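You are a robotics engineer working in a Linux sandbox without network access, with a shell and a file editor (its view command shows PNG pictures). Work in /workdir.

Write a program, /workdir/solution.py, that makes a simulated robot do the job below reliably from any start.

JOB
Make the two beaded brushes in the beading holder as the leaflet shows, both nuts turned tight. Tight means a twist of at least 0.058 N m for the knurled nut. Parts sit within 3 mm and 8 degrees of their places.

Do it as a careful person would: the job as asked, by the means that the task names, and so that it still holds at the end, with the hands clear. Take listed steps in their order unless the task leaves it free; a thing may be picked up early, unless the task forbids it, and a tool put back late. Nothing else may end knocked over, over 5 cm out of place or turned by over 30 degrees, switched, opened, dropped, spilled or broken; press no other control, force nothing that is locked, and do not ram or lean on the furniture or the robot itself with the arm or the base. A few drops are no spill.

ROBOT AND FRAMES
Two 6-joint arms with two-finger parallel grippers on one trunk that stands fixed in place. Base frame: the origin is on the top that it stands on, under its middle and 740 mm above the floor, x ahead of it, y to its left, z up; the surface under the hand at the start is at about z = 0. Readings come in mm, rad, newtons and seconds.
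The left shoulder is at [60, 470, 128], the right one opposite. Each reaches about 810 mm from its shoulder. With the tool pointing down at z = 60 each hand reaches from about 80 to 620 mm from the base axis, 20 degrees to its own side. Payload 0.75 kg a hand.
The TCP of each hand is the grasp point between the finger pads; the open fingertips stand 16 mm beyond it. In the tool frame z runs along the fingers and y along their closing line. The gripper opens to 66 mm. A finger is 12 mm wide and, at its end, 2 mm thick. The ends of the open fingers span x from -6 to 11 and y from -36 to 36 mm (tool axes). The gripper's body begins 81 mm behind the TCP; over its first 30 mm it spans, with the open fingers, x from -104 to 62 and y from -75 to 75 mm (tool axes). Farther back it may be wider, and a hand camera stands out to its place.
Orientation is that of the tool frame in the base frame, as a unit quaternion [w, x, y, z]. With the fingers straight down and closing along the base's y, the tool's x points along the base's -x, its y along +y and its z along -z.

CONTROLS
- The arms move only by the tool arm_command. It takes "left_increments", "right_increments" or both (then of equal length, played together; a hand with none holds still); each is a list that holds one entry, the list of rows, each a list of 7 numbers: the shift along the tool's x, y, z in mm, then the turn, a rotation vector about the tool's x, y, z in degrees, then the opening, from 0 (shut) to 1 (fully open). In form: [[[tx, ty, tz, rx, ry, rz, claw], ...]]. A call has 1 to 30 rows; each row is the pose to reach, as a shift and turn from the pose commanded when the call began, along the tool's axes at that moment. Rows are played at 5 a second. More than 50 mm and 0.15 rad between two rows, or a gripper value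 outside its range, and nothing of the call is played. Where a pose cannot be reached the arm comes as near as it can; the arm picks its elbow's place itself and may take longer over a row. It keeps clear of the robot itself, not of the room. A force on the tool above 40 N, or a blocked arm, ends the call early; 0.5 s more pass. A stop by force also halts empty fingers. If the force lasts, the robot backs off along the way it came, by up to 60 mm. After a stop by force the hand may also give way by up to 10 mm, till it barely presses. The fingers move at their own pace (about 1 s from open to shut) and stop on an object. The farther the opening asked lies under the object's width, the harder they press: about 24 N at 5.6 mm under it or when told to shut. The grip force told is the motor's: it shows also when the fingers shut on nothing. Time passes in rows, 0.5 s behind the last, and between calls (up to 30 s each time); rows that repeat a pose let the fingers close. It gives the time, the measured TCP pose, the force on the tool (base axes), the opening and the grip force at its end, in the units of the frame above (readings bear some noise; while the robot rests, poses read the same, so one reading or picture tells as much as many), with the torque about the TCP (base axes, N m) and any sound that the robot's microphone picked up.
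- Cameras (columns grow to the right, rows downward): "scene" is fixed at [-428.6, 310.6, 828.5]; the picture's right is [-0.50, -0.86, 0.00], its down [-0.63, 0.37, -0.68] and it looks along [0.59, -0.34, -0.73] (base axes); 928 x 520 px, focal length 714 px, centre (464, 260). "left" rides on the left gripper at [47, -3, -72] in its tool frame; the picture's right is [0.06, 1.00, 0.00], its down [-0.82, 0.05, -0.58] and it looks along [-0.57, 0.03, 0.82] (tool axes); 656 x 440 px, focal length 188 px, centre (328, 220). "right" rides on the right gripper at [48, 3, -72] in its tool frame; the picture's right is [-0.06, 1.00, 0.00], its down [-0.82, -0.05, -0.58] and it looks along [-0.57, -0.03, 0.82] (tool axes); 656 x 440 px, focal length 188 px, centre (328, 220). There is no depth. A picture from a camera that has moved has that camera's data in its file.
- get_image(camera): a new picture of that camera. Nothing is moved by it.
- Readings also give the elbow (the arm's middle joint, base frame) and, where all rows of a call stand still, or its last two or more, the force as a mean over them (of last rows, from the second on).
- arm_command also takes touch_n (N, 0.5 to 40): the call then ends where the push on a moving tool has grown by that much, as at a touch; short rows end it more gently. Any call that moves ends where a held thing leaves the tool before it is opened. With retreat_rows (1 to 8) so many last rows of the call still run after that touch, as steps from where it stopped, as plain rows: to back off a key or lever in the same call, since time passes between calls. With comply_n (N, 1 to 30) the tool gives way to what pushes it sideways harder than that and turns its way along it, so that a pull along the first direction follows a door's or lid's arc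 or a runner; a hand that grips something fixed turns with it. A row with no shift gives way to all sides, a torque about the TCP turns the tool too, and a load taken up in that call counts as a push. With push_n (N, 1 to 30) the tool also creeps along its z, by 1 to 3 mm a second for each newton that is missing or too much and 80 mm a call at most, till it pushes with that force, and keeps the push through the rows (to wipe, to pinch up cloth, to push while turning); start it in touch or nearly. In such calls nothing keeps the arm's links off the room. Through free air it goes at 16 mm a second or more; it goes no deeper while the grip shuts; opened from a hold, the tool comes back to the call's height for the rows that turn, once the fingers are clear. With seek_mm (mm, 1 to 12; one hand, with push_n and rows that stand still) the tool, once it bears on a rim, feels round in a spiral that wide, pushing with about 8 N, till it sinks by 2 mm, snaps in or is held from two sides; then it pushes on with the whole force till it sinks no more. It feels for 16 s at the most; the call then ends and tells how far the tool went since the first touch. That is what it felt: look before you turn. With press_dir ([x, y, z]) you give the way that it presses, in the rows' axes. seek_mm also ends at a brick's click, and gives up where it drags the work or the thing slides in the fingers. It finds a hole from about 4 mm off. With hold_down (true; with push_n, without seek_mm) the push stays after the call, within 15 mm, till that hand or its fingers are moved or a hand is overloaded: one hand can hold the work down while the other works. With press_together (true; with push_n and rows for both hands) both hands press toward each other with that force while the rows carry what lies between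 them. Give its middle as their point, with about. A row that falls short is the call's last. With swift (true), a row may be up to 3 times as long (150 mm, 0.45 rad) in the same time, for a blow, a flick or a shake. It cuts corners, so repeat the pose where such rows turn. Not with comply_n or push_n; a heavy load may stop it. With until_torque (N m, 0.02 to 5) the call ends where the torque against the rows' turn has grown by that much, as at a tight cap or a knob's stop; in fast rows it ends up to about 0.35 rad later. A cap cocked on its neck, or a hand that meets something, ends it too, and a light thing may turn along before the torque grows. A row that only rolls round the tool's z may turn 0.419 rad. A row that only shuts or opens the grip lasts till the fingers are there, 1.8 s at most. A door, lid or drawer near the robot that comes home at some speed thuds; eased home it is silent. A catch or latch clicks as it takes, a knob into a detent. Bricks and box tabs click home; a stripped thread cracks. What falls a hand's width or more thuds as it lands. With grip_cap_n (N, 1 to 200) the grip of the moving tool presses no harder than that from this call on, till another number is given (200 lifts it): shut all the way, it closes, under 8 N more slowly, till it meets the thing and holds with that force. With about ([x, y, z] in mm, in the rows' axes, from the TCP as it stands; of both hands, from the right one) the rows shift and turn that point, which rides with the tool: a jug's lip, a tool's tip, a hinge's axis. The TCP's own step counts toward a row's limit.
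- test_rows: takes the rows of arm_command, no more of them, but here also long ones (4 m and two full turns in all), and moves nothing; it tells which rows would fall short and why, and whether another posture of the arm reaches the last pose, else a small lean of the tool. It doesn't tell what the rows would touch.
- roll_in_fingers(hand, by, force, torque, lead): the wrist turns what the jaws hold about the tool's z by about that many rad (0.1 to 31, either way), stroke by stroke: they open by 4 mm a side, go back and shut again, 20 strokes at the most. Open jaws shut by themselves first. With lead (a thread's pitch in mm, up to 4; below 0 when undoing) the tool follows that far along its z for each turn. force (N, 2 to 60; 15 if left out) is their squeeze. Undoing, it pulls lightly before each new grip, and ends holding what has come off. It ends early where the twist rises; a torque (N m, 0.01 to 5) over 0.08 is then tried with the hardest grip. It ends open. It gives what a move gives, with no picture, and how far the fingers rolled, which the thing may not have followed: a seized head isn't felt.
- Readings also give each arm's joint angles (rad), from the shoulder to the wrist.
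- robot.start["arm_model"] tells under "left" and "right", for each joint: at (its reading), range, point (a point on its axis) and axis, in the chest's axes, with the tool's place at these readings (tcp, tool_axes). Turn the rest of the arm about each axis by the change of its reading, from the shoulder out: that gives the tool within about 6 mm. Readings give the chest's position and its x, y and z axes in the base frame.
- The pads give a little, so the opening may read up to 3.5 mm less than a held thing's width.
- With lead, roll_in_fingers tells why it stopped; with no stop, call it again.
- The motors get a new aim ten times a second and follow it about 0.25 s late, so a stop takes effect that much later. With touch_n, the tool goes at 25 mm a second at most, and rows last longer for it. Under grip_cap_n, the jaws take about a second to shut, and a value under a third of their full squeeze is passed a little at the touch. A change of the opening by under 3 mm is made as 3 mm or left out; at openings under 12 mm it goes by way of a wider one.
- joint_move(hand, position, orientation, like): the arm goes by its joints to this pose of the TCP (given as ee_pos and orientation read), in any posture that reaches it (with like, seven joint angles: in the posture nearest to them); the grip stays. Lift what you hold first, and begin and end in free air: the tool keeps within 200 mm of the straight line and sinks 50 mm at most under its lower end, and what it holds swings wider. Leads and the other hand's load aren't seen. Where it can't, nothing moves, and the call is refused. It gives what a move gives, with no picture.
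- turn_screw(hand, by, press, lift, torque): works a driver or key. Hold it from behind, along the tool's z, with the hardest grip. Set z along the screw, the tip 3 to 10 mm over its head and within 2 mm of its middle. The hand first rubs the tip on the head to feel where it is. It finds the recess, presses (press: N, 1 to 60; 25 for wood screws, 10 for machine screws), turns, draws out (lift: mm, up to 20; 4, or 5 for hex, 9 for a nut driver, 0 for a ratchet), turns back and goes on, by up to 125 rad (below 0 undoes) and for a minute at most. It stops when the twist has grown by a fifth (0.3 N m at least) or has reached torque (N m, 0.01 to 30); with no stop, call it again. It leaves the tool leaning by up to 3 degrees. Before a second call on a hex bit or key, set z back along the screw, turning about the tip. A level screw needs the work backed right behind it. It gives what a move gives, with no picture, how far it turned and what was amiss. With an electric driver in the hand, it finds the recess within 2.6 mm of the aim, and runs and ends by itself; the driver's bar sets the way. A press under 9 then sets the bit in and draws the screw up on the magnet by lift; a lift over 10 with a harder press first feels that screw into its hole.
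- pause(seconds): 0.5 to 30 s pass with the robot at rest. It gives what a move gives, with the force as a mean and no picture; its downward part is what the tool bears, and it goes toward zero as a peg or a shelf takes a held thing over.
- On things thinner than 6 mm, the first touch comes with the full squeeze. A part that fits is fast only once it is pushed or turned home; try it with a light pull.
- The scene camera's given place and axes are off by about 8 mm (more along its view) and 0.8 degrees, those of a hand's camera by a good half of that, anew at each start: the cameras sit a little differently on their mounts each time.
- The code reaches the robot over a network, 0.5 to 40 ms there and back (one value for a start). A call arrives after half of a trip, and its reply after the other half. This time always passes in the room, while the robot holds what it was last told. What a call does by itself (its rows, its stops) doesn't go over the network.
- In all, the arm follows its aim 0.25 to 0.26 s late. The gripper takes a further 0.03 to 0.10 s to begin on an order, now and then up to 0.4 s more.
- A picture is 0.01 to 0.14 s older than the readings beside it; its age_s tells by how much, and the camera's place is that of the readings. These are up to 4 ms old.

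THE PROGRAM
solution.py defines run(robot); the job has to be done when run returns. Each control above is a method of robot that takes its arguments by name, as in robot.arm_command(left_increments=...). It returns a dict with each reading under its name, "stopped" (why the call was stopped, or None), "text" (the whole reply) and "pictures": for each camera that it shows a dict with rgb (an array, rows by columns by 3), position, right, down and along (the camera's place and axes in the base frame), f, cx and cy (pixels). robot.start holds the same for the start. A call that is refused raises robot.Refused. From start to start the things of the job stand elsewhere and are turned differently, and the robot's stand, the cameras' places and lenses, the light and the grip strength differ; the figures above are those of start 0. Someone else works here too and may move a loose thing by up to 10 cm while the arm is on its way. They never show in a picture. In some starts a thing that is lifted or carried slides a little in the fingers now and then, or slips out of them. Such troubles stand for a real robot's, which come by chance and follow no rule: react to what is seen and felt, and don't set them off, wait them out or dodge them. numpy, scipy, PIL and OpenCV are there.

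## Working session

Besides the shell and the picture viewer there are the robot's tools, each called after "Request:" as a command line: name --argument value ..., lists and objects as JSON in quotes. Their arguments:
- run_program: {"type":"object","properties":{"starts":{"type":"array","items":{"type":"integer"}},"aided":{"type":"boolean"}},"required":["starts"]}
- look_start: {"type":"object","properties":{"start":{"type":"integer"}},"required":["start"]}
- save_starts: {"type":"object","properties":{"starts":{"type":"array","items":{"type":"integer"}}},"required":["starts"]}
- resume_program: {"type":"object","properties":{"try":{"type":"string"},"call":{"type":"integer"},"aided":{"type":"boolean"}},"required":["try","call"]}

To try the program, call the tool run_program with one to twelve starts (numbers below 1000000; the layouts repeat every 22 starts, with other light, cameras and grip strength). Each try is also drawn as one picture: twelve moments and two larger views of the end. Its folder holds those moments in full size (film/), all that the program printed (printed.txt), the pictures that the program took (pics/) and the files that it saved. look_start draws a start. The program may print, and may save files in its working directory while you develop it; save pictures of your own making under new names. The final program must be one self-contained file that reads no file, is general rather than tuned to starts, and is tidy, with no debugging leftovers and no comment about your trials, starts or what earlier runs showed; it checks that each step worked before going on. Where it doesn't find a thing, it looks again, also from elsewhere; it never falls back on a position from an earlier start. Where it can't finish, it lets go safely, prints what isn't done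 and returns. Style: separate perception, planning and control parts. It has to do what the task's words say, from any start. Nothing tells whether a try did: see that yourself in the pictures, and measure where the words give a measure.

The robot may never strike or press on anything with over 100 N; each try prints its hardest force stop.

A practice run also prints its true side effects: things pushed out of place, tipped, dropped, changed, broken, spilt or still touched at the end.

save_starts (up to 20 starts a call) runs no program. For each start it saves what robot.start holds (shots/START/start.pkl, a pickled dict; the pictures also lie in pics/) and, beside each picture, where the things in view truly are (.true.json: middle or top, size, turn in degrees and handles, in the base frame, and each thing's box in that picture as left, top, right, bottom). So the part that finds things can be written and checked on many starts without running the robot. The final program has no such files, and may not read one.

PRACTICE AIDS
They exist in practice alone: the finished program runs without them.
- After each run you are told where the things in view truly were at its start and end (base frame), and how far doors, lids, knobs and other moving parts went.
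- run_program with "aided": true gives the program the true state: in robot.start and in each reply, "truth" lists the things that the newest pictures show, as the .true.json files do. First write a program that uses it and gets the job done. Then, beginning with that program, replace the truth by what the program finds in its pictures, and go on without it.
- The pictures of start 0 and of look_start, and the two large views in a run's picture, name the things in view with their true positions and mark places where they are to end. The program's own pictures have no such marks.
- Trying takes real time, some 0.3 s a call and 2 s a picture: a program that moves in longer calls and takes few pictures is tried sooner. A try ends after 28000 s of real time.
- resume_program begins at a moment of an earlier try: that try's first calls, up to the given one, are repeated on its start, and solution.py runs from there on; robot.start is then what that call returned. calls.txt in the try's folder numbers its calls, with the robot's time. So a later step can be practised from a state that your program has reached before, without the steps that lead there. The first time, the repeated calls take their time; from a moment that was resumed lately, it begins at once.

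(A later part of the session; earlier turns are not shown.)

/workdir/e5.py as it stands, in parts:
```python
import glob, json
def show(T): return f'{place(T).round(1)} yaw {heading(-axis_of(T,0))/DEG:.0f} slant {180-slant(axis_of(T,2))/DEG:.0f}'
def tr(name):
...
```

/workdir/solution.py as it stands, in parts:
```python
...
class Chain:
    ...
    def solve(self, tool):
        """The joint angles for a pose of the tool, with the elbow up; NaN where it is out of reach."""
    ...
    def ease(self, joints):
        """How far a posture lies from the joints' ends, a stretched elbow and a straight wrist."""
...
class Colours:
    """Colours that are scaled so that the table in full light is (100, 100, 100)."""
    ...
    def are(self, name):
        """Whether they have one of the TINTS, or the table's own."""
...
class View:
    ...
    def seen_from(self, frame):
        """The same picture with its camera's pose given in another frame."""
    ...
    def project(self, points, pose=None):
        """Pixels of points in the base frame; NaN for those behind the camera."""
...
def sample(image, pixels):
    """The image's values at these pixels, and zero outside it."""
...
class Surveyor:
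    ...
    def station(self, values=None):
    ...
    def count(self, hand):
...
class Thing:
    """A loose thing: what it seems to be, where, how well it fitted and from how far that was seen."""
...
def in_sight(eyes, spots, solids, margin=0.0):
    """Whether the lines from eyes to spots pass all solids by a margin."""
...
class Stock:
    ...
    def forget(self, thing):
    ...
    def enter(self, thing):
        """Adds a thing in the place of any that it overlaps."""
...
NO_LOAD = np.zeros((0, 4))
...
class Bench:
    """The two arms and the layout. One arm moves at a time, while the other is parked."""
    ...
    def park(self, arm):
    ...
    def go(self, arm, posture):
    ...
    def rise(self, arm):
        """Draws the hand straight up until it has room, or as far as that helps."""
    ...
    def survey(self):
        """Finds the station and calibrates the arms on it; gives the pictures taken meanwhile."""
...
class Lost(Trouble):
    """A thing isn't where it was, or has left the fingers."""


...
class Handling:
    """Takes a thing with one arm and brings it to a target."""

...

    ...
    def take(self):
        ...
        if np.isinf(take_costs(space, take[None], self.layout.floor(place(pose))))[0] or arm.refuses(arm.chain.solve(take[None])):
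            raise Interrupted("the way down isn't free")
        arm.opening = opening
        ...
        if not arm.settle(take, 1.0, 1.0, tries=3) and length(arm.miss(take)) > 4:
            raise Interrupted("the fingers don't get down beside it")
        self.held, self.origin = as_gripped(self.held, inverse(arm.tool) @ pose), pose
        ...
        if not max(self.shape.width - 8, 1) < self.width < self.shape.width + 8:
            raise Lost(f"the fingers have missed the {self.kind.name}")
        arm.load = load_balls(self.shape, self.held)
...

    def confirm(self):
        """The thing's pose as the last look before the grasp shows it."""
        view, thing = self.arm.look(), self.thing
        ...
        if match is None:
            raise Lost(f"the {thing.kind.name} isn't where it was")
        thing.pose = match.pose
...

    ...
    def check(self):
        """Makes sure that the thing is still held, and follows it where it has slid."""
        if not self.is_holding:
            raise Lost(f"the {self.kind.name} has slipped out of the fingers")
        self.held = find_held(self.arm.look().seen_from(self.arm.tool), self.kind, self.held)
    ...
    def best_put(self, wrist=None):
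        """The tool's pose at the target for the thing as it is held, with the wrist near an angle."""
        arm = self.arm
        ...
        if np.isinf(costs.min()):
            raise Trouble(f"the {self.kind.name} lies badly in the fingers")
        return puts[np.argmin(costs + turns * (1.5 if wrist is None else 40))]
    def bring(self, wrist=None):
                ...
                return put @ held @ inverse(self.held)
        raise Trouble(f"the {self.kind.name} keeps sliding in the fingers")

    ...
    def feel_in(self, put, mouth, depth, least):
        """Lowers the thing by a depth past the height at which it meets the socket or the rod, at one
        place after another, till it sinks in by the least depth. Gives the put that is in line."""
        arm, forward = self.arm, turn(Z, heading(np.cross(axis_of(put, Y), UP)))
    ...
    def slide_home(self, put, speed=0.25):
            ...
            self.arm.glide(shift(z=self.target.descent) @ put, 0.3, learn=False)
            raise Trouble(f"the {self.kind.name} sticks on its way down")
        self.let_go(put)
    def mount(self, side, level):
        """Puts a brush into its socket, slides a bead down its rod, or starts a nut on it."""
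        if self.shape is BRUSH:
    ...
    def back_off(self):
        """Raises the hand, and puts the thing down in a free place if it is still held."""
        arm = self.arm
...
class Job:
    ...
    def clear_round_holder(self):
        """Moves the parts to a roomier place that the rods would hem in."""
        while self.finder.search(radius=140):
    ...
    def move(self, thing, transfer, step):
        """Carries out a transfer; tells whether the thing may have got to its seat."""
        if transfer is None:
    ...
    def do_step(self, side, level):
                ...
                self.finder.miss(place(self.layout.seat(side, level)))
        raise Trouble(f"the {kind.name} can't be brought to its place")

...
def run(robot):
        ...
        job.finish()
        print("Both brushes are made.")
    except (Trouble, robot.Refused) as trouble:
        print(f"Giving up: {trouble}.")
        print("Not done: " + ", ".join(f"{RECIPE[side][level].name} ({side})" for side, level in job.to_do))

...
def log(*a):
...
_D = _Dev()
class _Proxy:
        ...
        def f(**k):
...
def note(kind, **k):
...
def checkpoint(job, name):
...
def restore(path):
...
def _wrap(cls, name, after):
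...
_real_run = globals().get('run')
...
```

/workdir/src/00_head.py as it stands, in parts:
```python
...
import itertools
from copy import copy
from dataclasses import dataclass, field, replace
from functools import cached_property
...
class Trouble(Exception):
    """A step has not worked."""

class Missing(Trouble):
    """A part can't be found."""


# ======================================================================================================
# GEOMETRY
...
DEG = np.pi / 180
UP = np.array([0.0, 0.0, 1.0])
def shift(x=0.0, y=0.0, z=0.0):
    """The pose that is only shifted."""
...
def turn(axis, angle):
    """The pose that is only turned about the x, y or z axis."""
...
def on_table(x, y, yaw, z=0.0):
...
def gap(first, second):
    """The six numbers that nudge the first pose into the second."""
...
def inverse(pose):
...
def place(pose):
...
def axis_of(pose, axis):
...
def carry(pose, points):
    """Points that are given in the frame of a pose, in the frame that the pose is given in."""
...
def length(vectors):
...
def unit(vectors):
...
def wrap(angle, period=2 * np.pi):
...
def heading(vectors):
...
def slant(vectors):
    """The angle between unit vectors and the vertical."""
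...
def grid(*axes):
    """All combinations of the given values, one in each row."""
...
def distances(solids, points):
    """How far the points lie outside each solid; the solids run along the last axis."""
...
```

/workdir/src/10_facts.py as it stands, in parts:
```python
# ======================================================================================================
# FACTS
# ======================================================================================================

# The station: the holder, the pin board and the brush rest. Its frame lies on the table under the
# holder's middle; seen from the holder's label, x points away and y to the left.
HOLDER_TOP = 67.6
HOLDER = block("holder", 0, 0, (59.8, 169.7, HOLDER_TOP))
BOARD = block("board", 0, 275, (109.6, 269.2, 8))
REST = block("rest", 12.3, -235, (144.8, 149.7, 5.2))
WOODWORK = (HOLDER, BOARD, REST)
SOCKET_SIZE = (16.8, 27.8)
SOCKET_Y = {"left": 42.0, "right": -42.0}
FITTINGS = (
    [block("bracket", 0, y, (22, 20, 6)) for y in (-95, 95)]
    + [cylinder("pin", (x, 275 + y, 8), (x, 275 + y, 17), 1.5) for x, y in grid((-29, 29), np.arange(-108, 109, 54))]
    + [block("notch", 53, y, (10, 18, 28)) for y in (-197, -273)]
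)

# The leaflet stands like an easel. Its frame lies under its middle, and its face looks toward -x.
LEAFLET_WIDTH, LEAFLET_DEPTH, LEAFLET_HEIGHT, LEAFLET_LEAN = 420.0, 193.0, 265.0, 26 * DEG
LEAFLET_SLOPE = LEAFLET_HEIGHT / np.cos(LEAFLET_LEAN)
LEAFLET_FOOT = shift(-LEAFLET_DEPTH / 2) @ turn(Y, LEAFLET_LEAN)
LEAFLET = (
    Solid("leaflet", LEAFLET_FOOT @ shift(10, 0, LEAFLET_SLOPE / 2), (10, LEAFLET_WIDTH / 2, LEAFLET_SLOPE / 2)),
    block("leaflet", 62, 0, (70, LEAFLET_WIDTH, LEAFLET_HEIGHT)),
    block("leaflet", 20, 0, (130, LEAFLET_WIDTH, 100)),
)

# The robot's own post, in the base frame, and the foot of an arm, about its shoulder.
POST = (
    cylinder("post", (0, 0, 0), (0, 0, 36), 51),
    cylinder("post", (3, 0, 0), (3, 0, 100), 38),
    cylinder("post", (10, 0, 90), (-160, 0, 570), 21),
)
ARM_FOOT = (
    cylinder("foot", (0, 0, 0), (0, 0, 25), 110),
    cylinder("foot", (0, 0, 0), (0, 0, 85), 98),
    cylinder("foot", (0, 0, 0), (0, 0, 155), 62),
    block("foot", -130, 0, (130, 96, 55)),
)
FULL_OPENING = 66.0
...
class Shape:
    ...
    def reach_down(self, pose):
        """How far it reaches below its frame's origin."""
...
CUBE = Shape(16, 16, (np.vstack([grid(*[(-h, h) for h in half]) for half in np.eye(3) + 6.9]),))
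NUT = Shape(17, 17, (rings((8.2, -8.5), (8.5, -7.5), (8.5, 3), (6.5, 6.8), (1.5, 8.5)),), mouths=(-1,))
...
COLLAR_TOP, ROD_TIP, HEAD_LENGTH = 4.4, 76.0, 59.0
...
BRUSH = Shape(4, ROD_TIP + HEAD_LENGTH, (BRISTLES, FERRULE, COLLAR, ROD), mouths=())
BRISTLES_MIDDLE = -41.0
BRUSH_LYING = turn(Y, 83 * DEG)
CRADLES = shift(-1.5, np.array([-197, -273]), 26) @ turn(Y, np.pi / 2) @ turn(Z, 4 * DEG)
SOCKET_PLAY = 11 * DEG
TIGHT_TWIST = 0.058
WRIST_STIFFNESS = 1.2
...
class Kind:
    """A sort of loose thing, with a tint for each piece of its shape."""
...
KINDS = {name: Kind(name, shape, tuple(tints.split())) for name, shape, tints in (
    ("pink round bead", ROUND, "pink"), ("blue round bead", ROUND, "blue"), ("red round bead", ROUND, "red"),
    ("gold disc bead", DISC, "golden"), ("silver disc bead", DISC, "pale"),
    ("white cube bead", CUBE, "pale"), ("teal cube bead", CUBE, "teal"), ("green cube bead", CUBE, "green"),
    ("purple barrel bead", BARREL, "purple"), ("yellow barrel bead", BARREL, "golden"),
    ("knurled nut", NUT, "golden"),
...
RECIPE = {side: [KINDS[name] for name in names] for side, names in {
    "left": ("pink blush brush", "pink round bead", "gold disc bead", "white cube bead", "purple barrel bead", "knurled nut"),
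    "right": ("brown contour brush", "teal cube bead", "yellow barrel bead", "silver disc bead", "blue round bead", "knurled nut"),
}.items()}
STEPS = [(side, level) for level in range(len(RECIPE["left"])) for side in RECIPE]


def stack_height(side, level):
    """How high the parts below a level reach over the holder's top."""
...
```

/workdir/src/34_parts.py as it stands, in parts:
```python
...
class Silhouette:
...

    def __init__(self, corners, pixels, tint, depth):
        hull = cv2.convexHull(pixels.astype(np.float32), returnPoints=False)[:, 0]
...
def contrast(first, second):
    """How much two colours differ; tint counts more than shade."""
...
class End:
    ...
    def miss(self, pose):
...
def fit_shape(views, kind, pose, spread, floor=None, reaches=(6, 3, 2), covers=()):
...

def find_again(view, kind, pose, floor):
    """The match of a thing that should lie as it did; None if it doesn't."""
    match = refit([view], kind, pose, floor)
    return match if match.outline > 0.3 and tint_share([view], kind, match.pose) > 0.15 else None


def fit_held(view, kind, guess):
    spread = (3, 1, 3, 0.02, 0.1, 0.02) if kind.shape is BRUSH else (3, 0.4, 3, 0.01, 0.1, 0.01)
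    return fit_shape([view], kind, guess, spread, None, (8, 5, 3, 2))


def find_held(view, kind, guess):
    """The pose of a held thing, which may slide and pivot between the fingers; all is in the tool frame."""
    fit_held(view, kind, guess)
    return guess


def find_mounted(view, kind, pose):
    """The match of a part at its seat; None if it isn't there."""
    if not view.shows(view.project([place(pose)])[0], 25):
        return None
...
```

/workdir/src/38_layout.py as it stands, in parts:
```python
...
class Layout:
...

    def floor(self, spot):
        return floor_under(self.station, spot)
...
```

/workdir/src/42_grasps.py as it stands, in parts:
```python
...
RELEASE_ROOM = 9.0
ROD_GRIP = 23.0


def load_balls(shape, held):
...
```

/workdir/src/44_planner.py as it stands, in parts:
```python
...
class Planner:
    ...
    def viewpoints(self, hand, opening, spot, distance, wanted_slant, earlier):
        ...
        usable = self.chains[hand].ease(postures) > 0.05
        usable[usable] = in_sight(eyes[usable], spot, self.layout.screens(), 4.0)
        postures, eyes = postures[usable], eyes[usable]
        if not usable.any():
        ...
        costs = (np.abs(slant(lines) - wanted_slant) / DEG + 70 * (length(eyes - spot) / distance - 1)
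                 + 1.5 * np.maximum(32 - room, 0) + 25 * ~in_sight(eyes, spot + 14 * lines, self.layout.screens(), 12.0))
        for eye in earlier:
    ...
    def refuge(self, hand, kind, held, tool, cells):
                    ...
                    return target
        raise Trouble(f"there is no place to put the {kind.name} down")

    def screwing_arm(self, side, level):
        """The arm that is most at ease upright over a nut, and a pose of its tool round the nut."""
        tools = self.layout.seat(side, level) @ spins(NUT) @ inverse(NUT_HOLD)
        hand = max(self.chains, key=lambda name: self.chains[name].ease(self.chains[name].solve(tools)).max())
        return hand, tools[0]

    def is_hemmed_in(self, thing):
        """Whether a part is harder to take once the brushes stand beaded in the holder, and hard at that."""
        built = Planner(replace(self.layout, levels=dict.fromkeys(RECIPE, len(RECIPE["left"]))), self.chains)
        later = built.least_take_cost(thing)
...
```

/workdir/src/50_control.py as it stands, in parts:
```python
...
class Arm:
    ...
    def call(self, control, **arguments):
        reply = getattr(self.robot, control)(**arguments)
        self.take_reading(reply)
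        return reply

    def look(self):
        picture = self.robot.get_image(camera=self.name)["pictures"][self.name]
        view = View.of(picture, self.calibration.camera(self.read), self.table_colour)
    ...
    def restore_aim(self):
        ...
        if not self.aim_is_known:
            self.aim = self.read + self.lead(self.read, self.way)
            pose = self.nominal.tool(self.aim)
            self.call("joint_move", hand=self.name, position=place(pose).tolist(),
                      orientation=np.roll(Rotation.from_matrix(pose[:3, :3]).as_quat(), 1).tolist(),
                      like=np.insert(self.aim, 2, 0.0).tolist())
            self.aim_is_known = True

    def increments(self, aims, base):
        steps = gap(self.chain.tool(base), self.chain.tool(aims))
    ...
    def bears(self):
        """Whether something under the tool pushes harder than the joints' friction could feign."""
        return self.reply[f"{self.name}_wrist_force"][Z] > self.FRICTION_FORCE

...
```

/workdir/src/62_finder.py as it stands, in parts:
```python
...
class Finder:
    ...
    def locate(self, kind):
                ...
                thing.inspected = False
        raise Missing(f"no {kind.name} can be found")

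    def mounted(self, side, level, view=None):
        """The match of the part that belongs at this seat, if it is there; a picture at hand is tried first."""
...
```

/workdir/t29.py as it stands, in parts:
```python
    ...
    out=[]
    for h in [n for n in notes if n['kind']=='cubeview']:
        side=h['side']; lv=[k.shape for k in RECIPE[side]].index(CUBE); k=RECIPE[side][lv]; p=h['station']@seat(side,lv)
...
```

```bash
cd /workdir; rm -rf old/src_ctx5; cp -r src old/src_ctx5; python - <<'EOF'
def edit(f,*pairs):
    s=open('src/'+f).read()
    for a,b in pairs:
        assert s.count(a)==1,(f,a,s.count(a)); s=s.replace(a,b)
    open('src/'+f,'w').write(s)
edit('00_head.py',("from copy import copy\n","from contextlib import contextmanager, suppress\nfrom copy import copy\n"),
 ('''class Missing(Trouble):
    """A part can't be found."""


''',''))
edit('10_facts.py',("turn(Z, 4 * DEG)","turn(Z, 2 * DEG)"),
 ('''STEPS = [(side, level) for level in range(len(RECIPE["left"])) for side in RECIPE]
''','''NUT_LEVEL = 5
STEPS = [(side, level) for level in range(NUT_LEVEL + 1) for side in RECIPE]
CUBE_LEVELS = {side: [kind.shape for kind in kinds].index(CUBE) for side, kinds in RECIPE.items()}
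'''))
s=open('src/34_parts.py').read()
s=s[:s.index("def find_again(")]+'''def find_again(view, kind, pose, floor):
    """The match of a thing that should lie as it did; None if it doesn't."""
    match = refit([view], kind, pose, floor)
    return match if match.outline > (0.3 if tint_share([view], kind, match.pose) > 0.15 else 0.5) else None


def find_held(view, kind, guess):
    """The pose of a thing that may slide and pivot between the fingers, in the tool frame as the view is;
    None if it can't be made out."""
    spread = (3, 1, 3, 0.02, 0.1, 0.02) if kind.shape is BRUSH else (3, 0.4, 3, 0.01, 0.1, 0.01)
    match = fit_shape([view], kind, guess, spread, None, (8, 5, 3, 2))
    return match.pose if match.outline > 0.4 else None


def has_slid(view, shape, before, now):
    """Whether two poses of a held thing differ by more than fits do. Depth is too vague to count."""
    first, second = carry(np.array([before, now]), [BRISTLES_MIDDLE / 2 * UP * (shape is BRUSH)])[:, 0]
    across = length(np.cross(unit(first - view.eye), second - first))
    return across > (2.5 if shape is BRUSH else 1.7) or (shape is NUT and length(gap(before, now)[3:]) > 8 * DEG)
'''
open('src/34_parts.py','w').write(s)
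open('src/35_stack.py','w').write('''# ======================================================================================================
# PERCEPTION: what stands in the holder
# ======================================================================================================

@dataclass
class Stack:
    """The brush and the parts on it, at one side of a station."""
    station: np.ndarray
    side: str

    def seat(self, level):
        return self.station @ seat(self.side, level)

    def shown(self, level):
        """What shows of a thing at its seat: of a brush its collar, and of a bead no bore."""
        kind, piece = RECIPE[self.side][level], 0 if level else 2
        return Kind(kind.name, replace(kind.shape, pieces=(kind.shape.pieces[piece],), mouths=()), (kind.tints[piece],))

    def has(self, view, level):
        """Whether a picture shows this level's part. Silver and white may look dark or glaring, but they
        hide the golden things and the wood beneath them."""
        kind = self.shown(level)
        pose = fit_shape([view], kind, self.seat(level), (1, 1, 1, 0.003, 0.003, 0.2)).pose
        colours = Colours(sample(view.colour, view.project(carry(pose, inner_points(kind.shape.corners)))))
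        if kind.tint == "pale":
            return np.mean(colours.are("golden") | colours.backdrop | colours.black) < 0.3
        return np.mean(colours.are(kind.tint)) > 0.4

    def offset(self, view, level, cover):
        """How far a picture shows this level's part from its seat; a held thing's corners cover some of it."""
        match = fit_shape([view], self.shown(level), self.seat(level), (2, 2, 0.3, 0.003, 0.003, 0.2), covers=[cover])
        offset = place(match.pose) - place(self.seat(level))
        return offset * (match.outline > 0.4 and length(offset) < 3.5)

    def comes_along(self, before, after):
        """Whether the beads have moved with the camera from one picture to the next, rather than stayed."""
        foot = place(self.seat(0))
        facing = on_table(*foot[:2], heading(before.eye - foot), foot[Z])
        points = carry(facing, grid(9, (-4, -2, 0, 2, 4), np.arange(0, stack_height(self.side, NUT_LEVEL) - 6, 1.5)))
        colours = sample(before.colour, before.project(points))
        moved, stayed = (contrast(colours, sample(after.colour, view.project(points))).mean() for view in (before, after))
        return moved < stayed

    def cube_match(self, views):
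        """The best fit of the cube, of which the parts above it hide some."""
        level = CUBE_LEVELS[self.side]
        covers = [carry(self.seat(upper), 1.12 * self.shown(upper).shape.corners) for upper in range(level + 1, NUT_LEVEL + 1)]
        matches = [fit_shape(views, self.shown(level), pose, (1.5, 1.5, 1, 0.01, 0.01, 0.15), None, (4, 3, 2), covers)
                   for pose in self.seat(level) @ turn(Z, np.arange(-30, 46, 15) * DEG)]
        return max(matches, key=lambda match: match.outline)

    def skew(self, match):
        """How far a fitted cube is turned from square with the holder, anticlockwise from above."""
        return wrap(heading(axis_of(inverse(self.station) @ match.pose, X)), 90 * DEG)
''')
edit('38_layout.py',('''    def floor(self, spot):''','''    def stack(self, side):
        return Stack(self.station, side)

    def floor(self, spot):'''))
edit('44_planner.py',
 ('''        usable[usable] = in_sight(eyes[usable], spot, self.layout.screens(), 4.0)
''','''        screens = [solid for solid in self.layout.screens() if solid.name != "stack" or distances([solid], spot)[0] > 4.5]
        usable[usable] = in_sight(eyes[usable], spot, screens, 4.0)
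'''),("spot + 14 * lines, self.layout.screens(), 12.0)","spot + 14 * lines, screens, 12.0)"),
 ('''    def screwing_arm(self, side, level):
        """The arm that is most at ease upright over a nut, and a pose of its tool round the nut."""
        tools = self.layout.seat(side, level) @ spins(NUT) @ inverse(NUT_HOLD)
        hand = max(self.chains, key=lambda name: self.chains[name].ease(self.chains[name].solve(tools)).max())
        return hand, tools[0]
''','''    def screwing_arm(self, side):
        """The arm that is most at ease upright over a nut, and a pose of its tool round the nut."""
        tools = self.layout.seat(side, NUT_LEVEL) @ spins(NUT) @ inverse(NUT_HOLD)
        hand = max(self.chains, key=lambda name: self.chains[name].ease(self.chains[name].solve(tools)).max())
        return hand, tools[0]

    def cube_turning(self, side, first_yaw, last_yaw):
        """The transfer that turns a mounted cube, which is held from the side under the upper beads; or None."""
        level, tilts = CUBE_LEVELS[side], np.array((50, 55, 60, -50, -55, -60)) * DEG
        poses = shift(z=1.5) @ self.layout.seat(side, level) @ turn(Z, np.array([first_yaw, last_yaw]))
        holds = (part_hold(CUBE.height / 2, tilts)[:, None] @ spins(CUBE)).reshape(-1, 4, 4)
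        tools = poses[:, None] @ inverse(holds)
        target, transfers = Target(poses[1:], HOLDER_TOP + stack_height(side, level), SIDE_HOVER, side), []
        for hand, chain in self.chains.items():
            costs = crowding(self.space(hand, SIDE_OPENING, side), tools, target.floor, np.linspace(0, SIDE_HOVER, 4)).sum(axis=0)
            costs[~(np.ptp(chain.solve(tools), axis=0).max(axis=-1) < 1.5)] = np.inf
            transfers += [Transfer(hand, holds[k], *tools[:, k], target, costs[k]) for k in np.nonzero(np.isfinite(costs))[0]]
        return cheapest(transfers)
'''),('dict.fromkeys(RECIPE, len(RECIPE["left"]))','dict.fromkeys(RECIPE, NUT_LEVEL + 1)'))
edit('42_grasps.py',("ROD_GRIP = 23.0\n","ROD_GRIP = 23.0\nSIDE_HOVER, SIDE_OPENING = 95.0, 44.0\n"))
edit('50_control.py',('''        reply = getattr(self.robot, control)(**arguments)
''','''        try:
            reply = getattr(self.robot, control)(**arguments)
        except self.robot.Refused as refusal:
            raise Interrupted(f"{control} was refused") from refusal
'''),('''            self.aim = self.read + self.lead(self.read, self.way)
            pose = self.nominal.tool(self.aim)
            self.call("joint_move", hand=self.name, position=place(pose).tolist(),
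                      orientation=np.roll(Rotation.from_matrix(pose[:3, :3]).as_quat(), 1).tolist(),
                      like=np.insert(self.aim, 2, 0.0).tolist())
            self.aim_is_known = True
''','''            aim = self.read + self.lead(self.read, self.way)
            pose = self.nominal.tool(aim)
            with suppress(Interrupted):
                self.call("joint_move", hand=self.name, position=place(pose).tolist(),
                          orientation=np.roll(Rotation.from_matrix(pose[:3, :3]).as_quat(), 1).tolist(),
                          like=np.insert(aim, 2, 0.0).tolist())
                self.aim, self.aim_is_known = aim, True
'''))
s=open('src/62_finder.py').read()
s=s[:s.index("    def mounted(")].replace("raise Missing(","raise Trouble(")+'''    def is_mounted(self, side, level, view=None):
        """Whether the part that belongs at this seat is there; a picture at hand is tried first."""
        stack, views = self.layout.stack(side), []
        spot = place(self.layout.seat(side, 0)) + (stack_height(side, level + 1) + 6) * UP
        for _ in range(3):
            view = view or self.look_at(spot, 150, 25 * DEG, views)
            if view is None:
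                break
            if stack.has(view, level):
                return True
            views, view = views + [view], None
        return False

    def lifts_stack(self, arm, side):
        """Raises a hand a little, and tells whether the brush under it has come along."""
        before = arm.look()
        arm.glide(shift(z=13) @ arm.tool, 0.2, learn=False)
        return self.layout.stack(side).comes_along(before, arm.look())

    def cube_skew(self, side):
        """How far a mounted cube is turned from square with the holder."""
        stack, views = self.layout.stack(side), []
        for _ in range(4):
            view = self.look_at(place(stack.seat(CUBE_LEVELS[side])), 105, 50 * DEG, views)
            if view is None:
                break
            views.append(view)
            match = stack.cube_match(views[-2:])
            if len(views) > 1 and match.outline > 0.45:
                return stack.skew(match)
        raise Trouble(f"the cube on the {side} brush can't be made out")
'''
open('src/62_finder.py','w').write(s)
EOF
cat > src/64_handling.py <<'EOF'
# ======================================================================================================
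# JOB: handling one thing
# ======================================================================================================

class Lost(Trouble):
    """A thing isn't where it was, or has left the fingers."""


PROBE_OFFSETS = [(0, 0)] * 2 + [(radius * np.cos(angle), radius * np.sin(angle)) for radius, angles in (
    (2.2, (0, 180, 90, 270)), (4.4, (0, 180, 45, 225, 135, 315))) for angle in np.array(angles) * DEG]
STROKE = 5.5


class Handling:
    """Takes a thing with one arm and brings it to a target."""

    def __init__(self, bench, finder, thing, transfer):
        self.bench, self.finder, self.layout = bench, finder, bench.layout
        self.thing, self.kind, self.shape = thing, thing.kind, thing.kind.shape
        self.arm, self.held, self.target = bench.arms[transfer.hand], transfer.held, transfer.target
        self.width = self.view = self.shown = None

    # ---- taking

    def take(self):
        arm, opening = self.arm, self.shape.width + FINGER_ROOM
        arm.opening = opening + 8
        self.bench.go(arm, arm.chain.solve(shift(z=HOVER) @ self.thing.pose @ inverse(self.held)))
        pose = self.confirm()
        take, floor = pose @ inverse(self.held), self.layout.floor(place(pose))
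        space = self.bench.planner.space(arm.name, opening, self.thing)
        if np.isinf(take_costs(space, take[None], floor))[0] or arm.refuses(arm.chain.solve(take[None])):
            raise Interrupted("the way down isn't free")
        arm.opening = opening
        arm.glide(shift(z=12) @ take)
        arm.settle(shift(z=12) @ take, 1.2, 3.0, tries=2)
        arm.glide(take, 0.2)
        if not arm.settle(take, 1.0, 1.0, tries=3) and length(arm.miss(take)) > 4:
            raise Interrupted("the fingers don't get down beside it")
        self.grip(pose, floor)
        arm.glide(shift(z=HOVER) @ take)
        self.check()

    def confirm(self):
        """The thing's pose as the last look before the grasp shows it."""
        view, thing = self.arm.look(), self.thing
        match = find_again(view, thing.kind, thing.pose, self.layout.floor(thing.middle))
        if match is None:
            self.layout.stock.forget(thing)
        self.finder.take_in([view])
        if match is None:
            raise Lost(f"the {thing.kind.name} isn't where it was")
        thing.pose = match.pose
        return match.pose

    def grip(self, pose, floor):
        """Shuts the fingers on the thing, and looks where it has rolled to between them."""
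        arm = self.arm
        self.held = as_gripped(self.held, inverse(arm.tool) @ pose)
        self.layout.stock.forget(self.thing)
        width = arm.grip(0.0)
        if not max(self.shape.width - 8, 1) < width < self.shape.width + 8:
            raise Lost(f"the fingers have missed the {self.kind.name}")
        self.width = width
        self.check()
        match = refit([self.view], self.kind, arm.tool @ self.held, floor)
        if match.outline > 0.45 and self.shape is not BRUSH:
            self.held = as_gripped(self.held, inverse(arm.tool) @ match.pose)

    @property
    def was_taken(self):
        return self.width is not None

    @property
    def is_holding(self):
        return self.was_taken and self.arm.opening == 0 and self.arm.width > 0.45 * self.width

    def feel(self):
        if not self.is_holding:
            raise Lost(f"the {self.kind.name} has slipped out of the fingers")

    def check(self):
        """Makes sure that the thing is still held, and follows it where it has slid."""
        self.feel()
        self.view = self.arm.look()
        view = self.view.seen_from(self.arm.tool)
        shown = find_held(view, self.kind, self.held)
        if self.shown is None:
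            self.shown = shown
        elif shown is not None and has_slid(view, self.shape, self.shown, shown):
            print(f"The {self.kind.name} has slid in the fingers.")
            change = shown @ inverse(self.shown) if self.shape in (NUT, BRUSH) else shift(*place(shown) - place(self.shown))
            self.held, self.shown = as_gripped(self.held, change @ self.held), shown
        self.arm.load = load_balls(self.shape, self.held)

    # ---- bringing

    def best_put(self, wrist=None):
        """The tool's pose at the target for the thing as it is held, with the wrist near an angle."""
        arm = self.arm
        space = self.bench.planner.space(arm.name, self.shape.width + RELEASE_ROOM, self.target.side)
        puts, costs = self.target.puts(space, self.held)
        turns = np.abs(np.nan_to_num(arm.chain.mirror * arm.chain.solve(puts)[:, 5]) - (arm.wrist if wrist is None else wrist))
        if np.isinf(costs.min()):
            raise Trouble(f"the {self.kind.name} lies badly in the fingers")
        return puts[np.argmin(costs + turns * (1.5 if wrist is None else 40))]

    def bring(self, wrist=None):
        """Carries the thing to the top of the straight way down and gives its own pose at that way's end."""
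        for _ in range(4):
            put, held = self.best_put(wrist), self.held
            self.bench.go(self.arm, self.arm.chain.solve(shift(z=self.target.descent) @ put))
            self.check()
            if length(gap(held, self.held)[3:]) < 5 * DEG:
                return put @ held
        raise Trouble(f"the {self.kind.name} keeps sliding in the fingers")

    def tool_for(self, pose, height=0.0):
        """The tool's pose that has the thing at a height over a pose."""
        return shift(z=height) @ pose @ inverse(self.held)

    def let_go(self, put):
        """Opens the fingers, wide where there is room so that nothing clings to them, and draws them up."""
        self.arm.grip(self.width + RELEASE_ROOM + (18 if self.target.side else 8 if self.shape is BRUSH else 1))
        self.arm.load = NO_LOAD
        self.arm.glide(shift(z=self.target.descent + 5) @ put, 0.5)

    def set_down(self):
        goal = self.bring()
        self.arm.glide(self.tool_for(goal, 8))
        self.arm.glide(self.tool_for(goal, 0.3), 0.15, learn=False)
        self.feel()
        self.let_go(self.tool_for(goal))
        self.layout.stock.enter(Thing(self.kind, goal, 1.0, Finder.CLOSE, inspected=True))

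    # ---- mounting

    def mount(self, side, level):
        """Puts a brush into its socket, slides a bead down its rod, or starts a nut on it."""
        if self.shape is BRUSH:
            self.slide_home(shift(z=-0.5) @ self.feel_in(self.bring(), HEAD_LENGTH, 22, 15))
        elif self.shape is NUT:
            self.start_nut(side, ROD_TIP - stack_height(side, level))
        else:
            goal = self.in_line(self.bring(), level)
            self.slide_home(shift(z=0.5) @ self.feel_in(goal, ROD_TIP - stack_height(side, level), 9, 5))

    def in_line(self, goal, level):
        """A goal on a rod, corrected across the view by where the last picture shows the part beneath."""
        cover = carry(self.arm.tool @ self.held, 1.15 * self.shape.corners)
        offset, across = self.layout.stack(self.target.side).offset(self.view, level - 1, cover), axis_of(self.arm.tool, Y)
        return shift(*0.8 * (offset @ across) * across) @ goal

    def feel_in(self, goal, mouth, depth, least):
        """Lowers the thing by a depth past the height at which it meets the socket or the rod, at one
        place after another, till it sinks in by the least depth. Gives the goal that is in line."""
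        arm, forward = self.arm, turn(Z, heading(np.cross(axis_of(self.arm.tool, Y), UP)))
        for offset in PROBE_OFFSETS:
            if self.shape is NUT and (slant(-axis_of(self.held, Z)) > 4 * DEG or length(place(self.held)[:2]) > 3):
                break
            aim = shift(*place(forward @ shift(*offset))) @ goal
            arm.glide(self.tool_for(aim, mouth + 6), 0.2)
            arm.settle(self.tool_for(aim, mouth + 6))
            if self.sinks(self.tool_for(aim, mouth), depth, least):
                return aim
            arm.glide(self.tool_for(aim, mouth + 8), 0.2, learn=False)
            self.check()
        arm.glide(self.tool_for(goal, self.target.descent), 0.3, learn=False)
        raise Trouble(f"the {self.kind.name} doesn't go in as it is held")

    def sinks(self, top, depth, least):
        """Whether the tool gets down from a pose by the least depth. One that lags but meets no force is
        sent farther."""
        for reach in (depth, depth + 4):
            self.arm.glide(shift(z=-reach) @ top, 0.1, learn=False)
            self.feel()
            if self.arm.miss(top)[Z] > least:
                return True
            if self.arm.bears:
                break
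        return False

    def slide_home(self, goal):
        put = self.tool_for(goal)
        self.arm.glide(put, 0.25, learn=False)
        if self.arm.miss(put)[Z] < -8:
            self.arm.glide(shift(z=self.target.descent) @ put, 0.3, learn=False)
            raise Trouble(f"the {self.kind.name} sticks on its way down")
        self.let_go(put)

    def start_nut(self, side, tip):
        """Turns the nut onto the thread, and lets go of it only when it holds under a light pull."""
        arm = self.arm
        for _ in range(3):
            self.feel_in(self.in_line(self.bring(wrist=-STROKE / 2), NUT_LEVEL), tip, 7, 2.7)
            arm.roll(STROKE / 2 - arm.wrist, 0.25)
            turned = arm.tool
            if self.finder.lifts_stack(arm, side):
                arm.glide(turned, 0.15, learn=False)
                self.let_go(turned)
                return
            self.check()
            arm.glide(shift(z=22) @ turned, 0.3)
        raise Trouble("the nut doesn't catch the thread")

    # ---- after a trouble

    def back_off(self):
        """Raises the hand, and puts the thing down in a free place if it is still held."""
        arm = self.arm
        for _ in range(3):
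            with suppress(Trouble):
                if not self.is_holding:
                    arm.load = NO_LOAD
                    arm.grip(max(arm.opening, self.shape.width + RELEASE_ROOM))
                self.bench.rise(arm)
                if self.is_holding:
                    self.target = self.bench.planner.refuge(arm.name, self.kind, self.held, arm.tool, self.finder.coverage.shown)
                    self.set_down()
                return
        if self.is_holding:
            self.lower_and_open()

    def lower_and_open(self):
        """Leaves the thing on whatever is right under it."""
        arm, pose = self.arm, self.arm.tool @ self.held
        with suppress(Interrupted):
            arm.glide(shift(z=self.shape.reach_down(pose) - pose[Z, 3]) @ arm.tool, 0.12, learn=False, touch_n=12)
        self.finder.miss(place(pose))
        self.let_go(arm.tool)
EOF
cat > src/66_nut.py <<'EOF'
# ======================================================================================================
# JOB: turning what is on a rod
# ======================================================================================================

class Screwing:
    """Turns the nut on one brush. The brush turns along with it, as far as its socket lets it."""
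    AIMED_TWIST = 1.8 * TIGHT_TWIST
    FINE_STEP = 0.08
    OPENING = NUT.width + 19

    def __init__(self, bench, finder, side):
        self.bench, self.finder, self.side = bench, finder, side
        hand, self.centre = bench.planner.screwing_arm(side)
        self.arm, self.friction = bench.arms[hand], None

    def tool_at(self, wrist):
        """The upright tool round the nut, with the wrist at an angle."""
        posture = self.arm.chain.solve(self.centre)
        posture[5] = self.arm.chain.mirror * wrist
        return self.arm.chain.tool(posture)

    @contextmanager
    def at_nut(self):
        """Has the hand round the nut for a while."""
        arm = self.arm
        arm.opening = self.OPENING
        self.bench.go(arm, arm.chain.solve(shift(z=HOVER) @ self.tool_at(0.0)))
        if self.friction is None:
            self.friction = np.mean([self.step() for _ in range(8)][1:])
        try:
            arm.glide(self.tool_at(arm.wrist), 0.3)
            yield
        finally:
            self.let_go()

    def let_go(self):
        """Opens the fingers wide and draws them up, once it is sure that the nut doesn't cling to one."""
        arm, down = self.arm, self.arm.tool
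        for opening in (50.0, FULL_OPENING):
            arm.grip(opening)
            if not self.finder.lifts_stack(arm, self.side):
                break
            arm.glide(down, 0.15, learn=False)
        arm.glide(shift(z=HOVER) @ down)

    def step(self):
        """Turns on a little and gives the twist then, with the wrist's friction in it."""
        self.arm.roll(self.FINE_STEP)
        return self.arm.twist()

    def regrip(self, wrist):
        arm = self.arm
        arm.grip(self.OPENING)
        arm.restore_aim()
        arm.roll(wrist - arm.wrist)
        arm.settle(self.tool_at(wrist), 0.7, 1.2)
        if not NUT.width - 4 < arm.grip(0.0) < NUT.width + 2:
            raise Trouble("the fingers don't find the nut")

    def stroke(self):
        """One long stroke; tells whether it met resistance."""
        self.regrip(-STROKE / 2)
        try:
            self.arm.roll(STROKE, 0.25, until_torque=0.04)
        except Interrupted:
            return True
        return False

    def fine_stroke(self):
        """Turns on in small steps; tells whether the twist has got to its aim."""
        self.regrip(-1.5)
        twists = []
        for _ in range(32):
            twists.append(self.step() - self.friction)
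            if len(twists) > 2 and np.mean(twists[-3:]) > self.AIMED_TWIST:
                return True
        return False

    def tighten(self, yaw=0.0, is_down=False):
        """Runs the nut down and tightens it, then turns the brush back from its stop to a yaw."""
        with self.at_nut():
            for number in range(12):
                if ((is_down and number == 0) or self.stroke()) and self.fine_stroke():
                    self.arm.roll(-SOCKET_PLAY - self.AIMED_TWIST / WRIST_STIFFNESS - yaw, 0.1)
                    return
            raise Trouble("the nut doesn't get tight")

    def loosen(self):
        """Frees the beads, which leaves the brush at its anticlockwise stop."""
        with self.at_nut():
            self.regrip(1.0)
            self.arm.roll(-1.9, 0.15)


class Squaring:
    """Sets the cube on a finished brush square with the holder. A small skew is shared between the cube
    and the brush; for a larger one the cube is turned on the rod, under a loosened nut."""
    GOOD, SHARED, MOST_YAW = 4.5 * DEG, 8 * DEG, 6 * DEG

    def __init__(self, screwing):
        self.screwing, self.bench, self.finder, self.side = screwing, screwing.bench, screwing.finder, screwing.side

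    def run(self):
        """Tells whether the cube has ended square."""
        yaw, skew = 0.0, self.finder.cube_skew(self.side)
        for _ in range(4):
            if abs(skew) < self.GOOD:
                break
            on_rod = skew - yaw
            is_turned = abs(on_rod) > self.SHARED and self.turn_cube(on_rod)
            yaw = 0.0 if is_turned else np.clip(-on_rod / 2, -self.MOST_YAW, self.MOST_YAW)
            self.screwing.tighten(yaw, is_down=True)
            skew = self.finder.cube_skew(self.side)
        return abs(skew) < 7 * DEG

    def turn_cube(self, on_rod):
        """Turns the cube back by its skew against the brush; tells whether an arm could do so."""
        transfer = self.bench.planner.cube_turning(self.side, SOCKET_PLAY + on_rod, SOCKET_PLAY)
        if transfer is None:
            return False
        self.screwing.loosen()
        arm, take = self.bench.arms[transfer.hand], transfer.take
        arm.opening = SIDE_OPENING
        try:
            self.bench.go(arm, arm.chain.solve(shift(z=SIDE_HOVER) @ take))
        except Interrupted:
            return False
        try:
            arm.glide(shift(z=10) @ take)
            arm.glide(take, 0.2)
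            arm.settle(take, 0.8, 1.2)
            arm.grip(CUBE.width - 4)
            arm.glide(transfer.put, 0.15, learn=False)
        finally:
            arm.grip(SIDE_OPENING)
            arm.glide(shift(z=SIDE_HOVER) @ arm.tool)
        return True
EOF
cat > src/68_job.py <<'EOF'
# ======================================================================================================
# JOB: the leaflet's steps
# ======================================================================================================

class Job:
    ATTEMPTS = 16

    def __init__(self, robot):
        self.bench, self.finder = Bench(robot), None
        self.to_do, self.faults = list(STEPS), []

    @property
    def layout(self):
        return self.bench.layout

    def run(self):
        self.prepare()
        self.build()

    def prepare(self):
        self.finder = Finder(self.bench, self.bench.survey())
        self.clear_round_holder()

    def build(self):
        while self.to_do:
            self.do_step(*self.to_do[0])
            self.to_do.pop(0)
        self.faults += [f"the {side} brush doesn't stand in the holder with its nut on"
                        for side in RECIPE if not self.finder.is_mounted(side, NUT_LEVEL)]

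    def clear_round_holder(self):
        """Moves the parts to a roomier place that the rods would hem in."""
        while self.finder.search(radius=140):
            pass
        steps = {RECIPE[side][level]: (side, level) for side, level in STEPS if level}
        for seen in list(self.layout.stock.things):
            if seen.kind in steps and seen in self.layout.stock.things and self.bench.planner.is_hemmed_in(seen):
                thing = self.finder.inspect(seen)
                if thing and thing.kind in steps and self.bench.planner.is_hemmed_in(thing):
                    self.move(thing, self.bench.planner.relay(thing, *steps[thing.kind], self.finder.coverage.shown), None)

    def do_step(self, side, level):
        self.bring_to_seat(side, level)
        if level == NUT_LEVEL:
            self.fasten(side)

    def bring_to_seat(self, side, level):
        kind, self.bench.planner.shunned = RECIPE[side][level], []
        for _ in range(self.ATTEMPTS):
            thing = self.finder.locate(kind)
            transfer = self.bench.planner.next_move(thing, side, level, self.finder.coverage.shown)
            if self.move(thing, transfer, (side, level)) and self.is_seated(side, level, self.bench.arms[transfer.hand].look()):
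                return
        raise Trouble(f"the {kind.name} can't be brought to its place")

    def move(self, thing, transfer, step):
        """Carries out a transfer; tells whether the thing may have got to its seat."""
        if transfer is None:
            self.layout.stock.forget(thing)
            return False
        handling, side = Handling(self.bench, self.finder, thing, transfer), transfer.target.side
        try:
            handling.take()
            if side:
                handling.mount(*step)
            else:
                handling.set_down()
            return side is not None
        except Trouble as trouble:
            print(f"Trouble with the {thing.kind.name}: {trouble}.")
            has_left, spot = handling.was_taken and not handling.is_holding, place(handling.arm.tool)
            if has_left or isinstance(trouble, Lost):
                self.finder.miss(spot)
            else:
                self.bench.planner.shunned.append(transfer.take)
            handling.back_off()
            return has_left and side is not None and length((spot - place(self.layout.seat(*step)))[:2]) < 40

    def is_seated(self, side, level, view=None):
        """Looks whether a part is at its seat, and takes note of that."""
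        self.layout.levels[side] = level + 1
        if self.finder.is_mounted(side, level, view):
            return True
        self.layout.levels[side] = max(level, 1)
        self.finder.miss(place(self.layout.seat(side, level)))
        return False

    def fasten(self, side):
        """Tightens a nut that sits on its rod, with the cube under it square."""
        for attempt in range(4):
            screwing = Screwing(self.bench, self.finder, side)
            try:
                screwing.tighten()
                if attempt == 3 or not Squaring(screwing).run():
                    self.faults.append(f"the cube on the {side} brush may not be square with the holder")
                return
            except Trouble as trouble:
                print(f"Trouble with the {side} nut: {trouble}.")
                if not self.is_seated(side, NUT_LEVEL):
                    self.bring_to_seat(side, NUT_LEVEL)
        raise Trouble(f"the {side} nut can't be tightened")

    def withdraw(self):
        """Takes the hands clear of the work."""
        for arm in sorted(self.bench.arms.values(), key=self.bench.is_parked) if self.layout else ():
            try:
                self.bench.park(arm)
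            except Interrupted:
                with suppress(Interrupted):
                    self.bench.rise(arm)

    def report(self):
        left = [f"{RECIPE[side][level].name} ({side})" for side, level in self.to_do] + self.faults
        return "Not done: " + "; ".join(left) + "." if left else "Both brushes are made."


def run(robot):
    job = Job(robot)
    try:
        job.run()
    except Trouble as trouble:
        print(f"Giving up: {trouble}.")
    job.withdraw()
    print(job.report())
EOF
cat > e8.py <<'EOF'
def show(T): return f'{place(T).round(1)} yaw {heading(-axis_of(T,0))/DEG:.0f} slant {180-slant(axis_of(T,2))/DEG:.0f}'
def g6(a,b): return (gap(a,b)*[1,1,1,57.3,57.3,57.3]).round(1)
def cur():
    for c in _D.calls[::-1]:
        if c[0]=='get_image' : return c[2].get('truth') or []
    return []
def tru(kind,p,far=60):
    c=carry(p,[UP*8.5*(kind.shape is BRUSH)])[0]; T=[t for t in cur() if t['name'] in KINDS and length(c-t['centre'])<far]
    if not T: return 'no truth'
    t=min(T,key=lambda t:length(c-t['centre'])+8*(t['name']!=kind.name))
    return ('' if t['name']==kind.name else 'WRONG '+t['name'])+f" true-est {(t['centre']-c).round(1)} yaw {t['yaw']:.0f}/{heading(axis_of(p,0))/DEG:.0f} tilt {t['tilt']}/{slant(axis_of(p,2))/DEG:.0f}"
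def ms(m): return 'None' if m is None else f'{m.kind.name} {place(m.pose).round(1)} o {m.outline:.2f} b {m.bore:.2f} {tru(m.kind,m.pose)}'
def stk(side,names=('brush','cube','nut')):
    p=place(_D.job.layout.seat(side,0))
    return [(t['name'][:5],round(t['centre'][2]),round(wrap(t['yaw'],90))) for t in cur() if t['name'] in KINDS and any(n in t['name'] for n in names) and length((t['centre']-p)[:2])<15]
G=globals()
def _insp(r,f,t):
    note('inspect',thing=t,result=copy(r)); log('inspect',t.kind.name,place(t.pose).round(),'->',r and f'{r.kind.name} {place(r.pose).round(1)} q {r.quality:.2f} {tru(r.kind,r.pose)}')
_wrap(Finder,'inspect',_insp)
_wrap(Finder,'search',lambda r,f,radius=0: log('search',r,f.focus.round(),f.coverage.seen.mean().round(2)))
_wrap(Finder,'__init__',lambda r,f,*a: log('stock',[(t.kind.name,place(t.pose).round().tolist(),round(float(t.quality),2)) for t in f.stock.things]))
def _again(r,v,k,p,fl): note('again',thing=k,pose=p,floor=fl,match=r); log('again',ms(r),r and g6(p,r.pose))
_wrap(G,'find_again',_again)
def _held(r,v,k,g):
    a=_D.arm; note('held',thing=k,guess=g,pose=r,tool=a.tool); log('held',None if r is None else g6(shift(*place(g)),r@inverse(g)@shift(*place(g))),'w',a.width,'blind:',tru(k,a.tool@g))
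_wrap(G,'find_held',_held)
_wrap(Arm,'look',lambda r,a:setattr(_D,'arm',a))
def _has(r,s,v,lv): note('mounted',side=s.side,level=lv,result=r); log('mounted',s.side,lv,r,tru(RECIPE[s.side][lv],s.seat(lv)))
_wrap(Stack,'has',_has)
_wrap(Stack,'offset',lambda r,s,*a: log('offset',r.round(1)))
def _along(r,s,a,b): note('along',side=s.side,station=s.station,result=r); log('along',r,stk(s.side))
_wrap(Stack,'comes_along',_along)
def _cm(r,s,vs): note('cubeview',side=s.side,station=s.station,count=len(vs)); log('cube',len(vs),f'skew {s.skew(r)/DEG:.1f} o {r.outline:.2f}',stk(s.side))
_wrap(Stack,'cube_match',_cm)
_wrap(Handling,'__init__',lambda r,h,b,f,t,tr: log('==',t.kind.name,tr.hand,f'cost {tr.cost:.0f}',tr.target.side,'take',show(tr.take),'put',show(tr.put)))
_wrap(Handling,'sinks',lambda r,h,top,d,l: log('PROBE',h.kind.name,r,h.arm.miss(top).round(1),h.arm.reply[h.arm.name+'_wrist_force'][2]))
_wrap(Planner,'cube_turning',lambda r,p,*a: log('== cube turning',a,r and (r.hand,round(r.cost),show(r.take))))
_wrap(Arm,'grip',lambda r,a,o,**k: log('grip',round(o,1),r) if o<13 else None)
def _roll(r,a,ang,per_row=.4,**k):
    if abs(ang)>.1:
        if per_row!=.4: log('  roll',round(ang,2),'wrist',a.wrist.round(2),'twist',a.twist().round(2))
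    else: _D.tw.append(round(float(a.twist()),2))
_D.tw=[]
_wrap(Arm,'roll',_roll)
def _tw(r,s): log('twists',r,round(s.friction,3),_D.tw[-8:],len(_D.tw)); _D.tw=[]
_wrap(Screwing,'fine_stroke',_tw)
_wrap(Job,'prepare',lambda r,j: checkpoint(j,'prep'))
_wrap(Job,'__init__',lambda r,j,rb: setattr(_D,'job',j))
_old_step=Job.do_step
def _step(j,side,level):
    _D.job=j; checkpoint(j,f'{side}{level}'); _old_step(j,side,level)
Job.do_step=_step
def print(*a): log('PRINT',*a); _print(*a)
def dev_main(robot):
    if 'RESUME' not in G: return _real_run(robot)
    job=restore(RESUME); job.build(); job.withdraw(); print(job.report())
EOF
cat > x_skew.py <<'EOF'
# dev: cubes are mounted askew on purpose, and the squaring is steered by the truth
_rng=np.random.default_rng(int(time.time()*1000)%100000); _sk={s:_rng.choice([-1,1])*_rng.uniform(5,22)*DEG for s in RECIPE}
_fi=Handling.feel_in
def _fi2(h,goal,*a):
    if h.shape is CUBE: goal=goal@turn(Z,_sk[h.target.side])
    return _fi(h,goal,*a)
Handling.feel_in=_fi2
def _skew(f,side):
    stack,views=f.layout.stack(side),[]
    for sl in (50,50,60):
        v=f.look_at(place(stack.seat(CUBE_LEVELS[side])),105,sl*DEG,views)
        if v: views.append(v); stack.cube_match(views[-2:])
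    return wrap(_D.truth[RECIPE[side][CUBE_LEVELS[side]].name]['yaw'],90)*DEG
Finder.cube_skew=_skew
EOF
cat build.py; python build.py e8.py x_skew.py; python -m pyflakes solution.py 2>&1 | head
```

```text
"""python build.py [dev experiment file]"""
import glob, sys
text='\n\n'.join(open(f).read() for f in sorted(glob.glob('/workdir/src/*.py')))
if len(sys.argv)>1: text+=open('/workdir/devhook.py').read()+'\n'+''.join(open(f).read() for f in sys.argv[1:])
compile(text,'solution.py','exec'); open('/workdir/solution.py','w').write(text); print(len(text.split('\n')),'lines')
2953 lines
python3.13: No module named pyflakes
```

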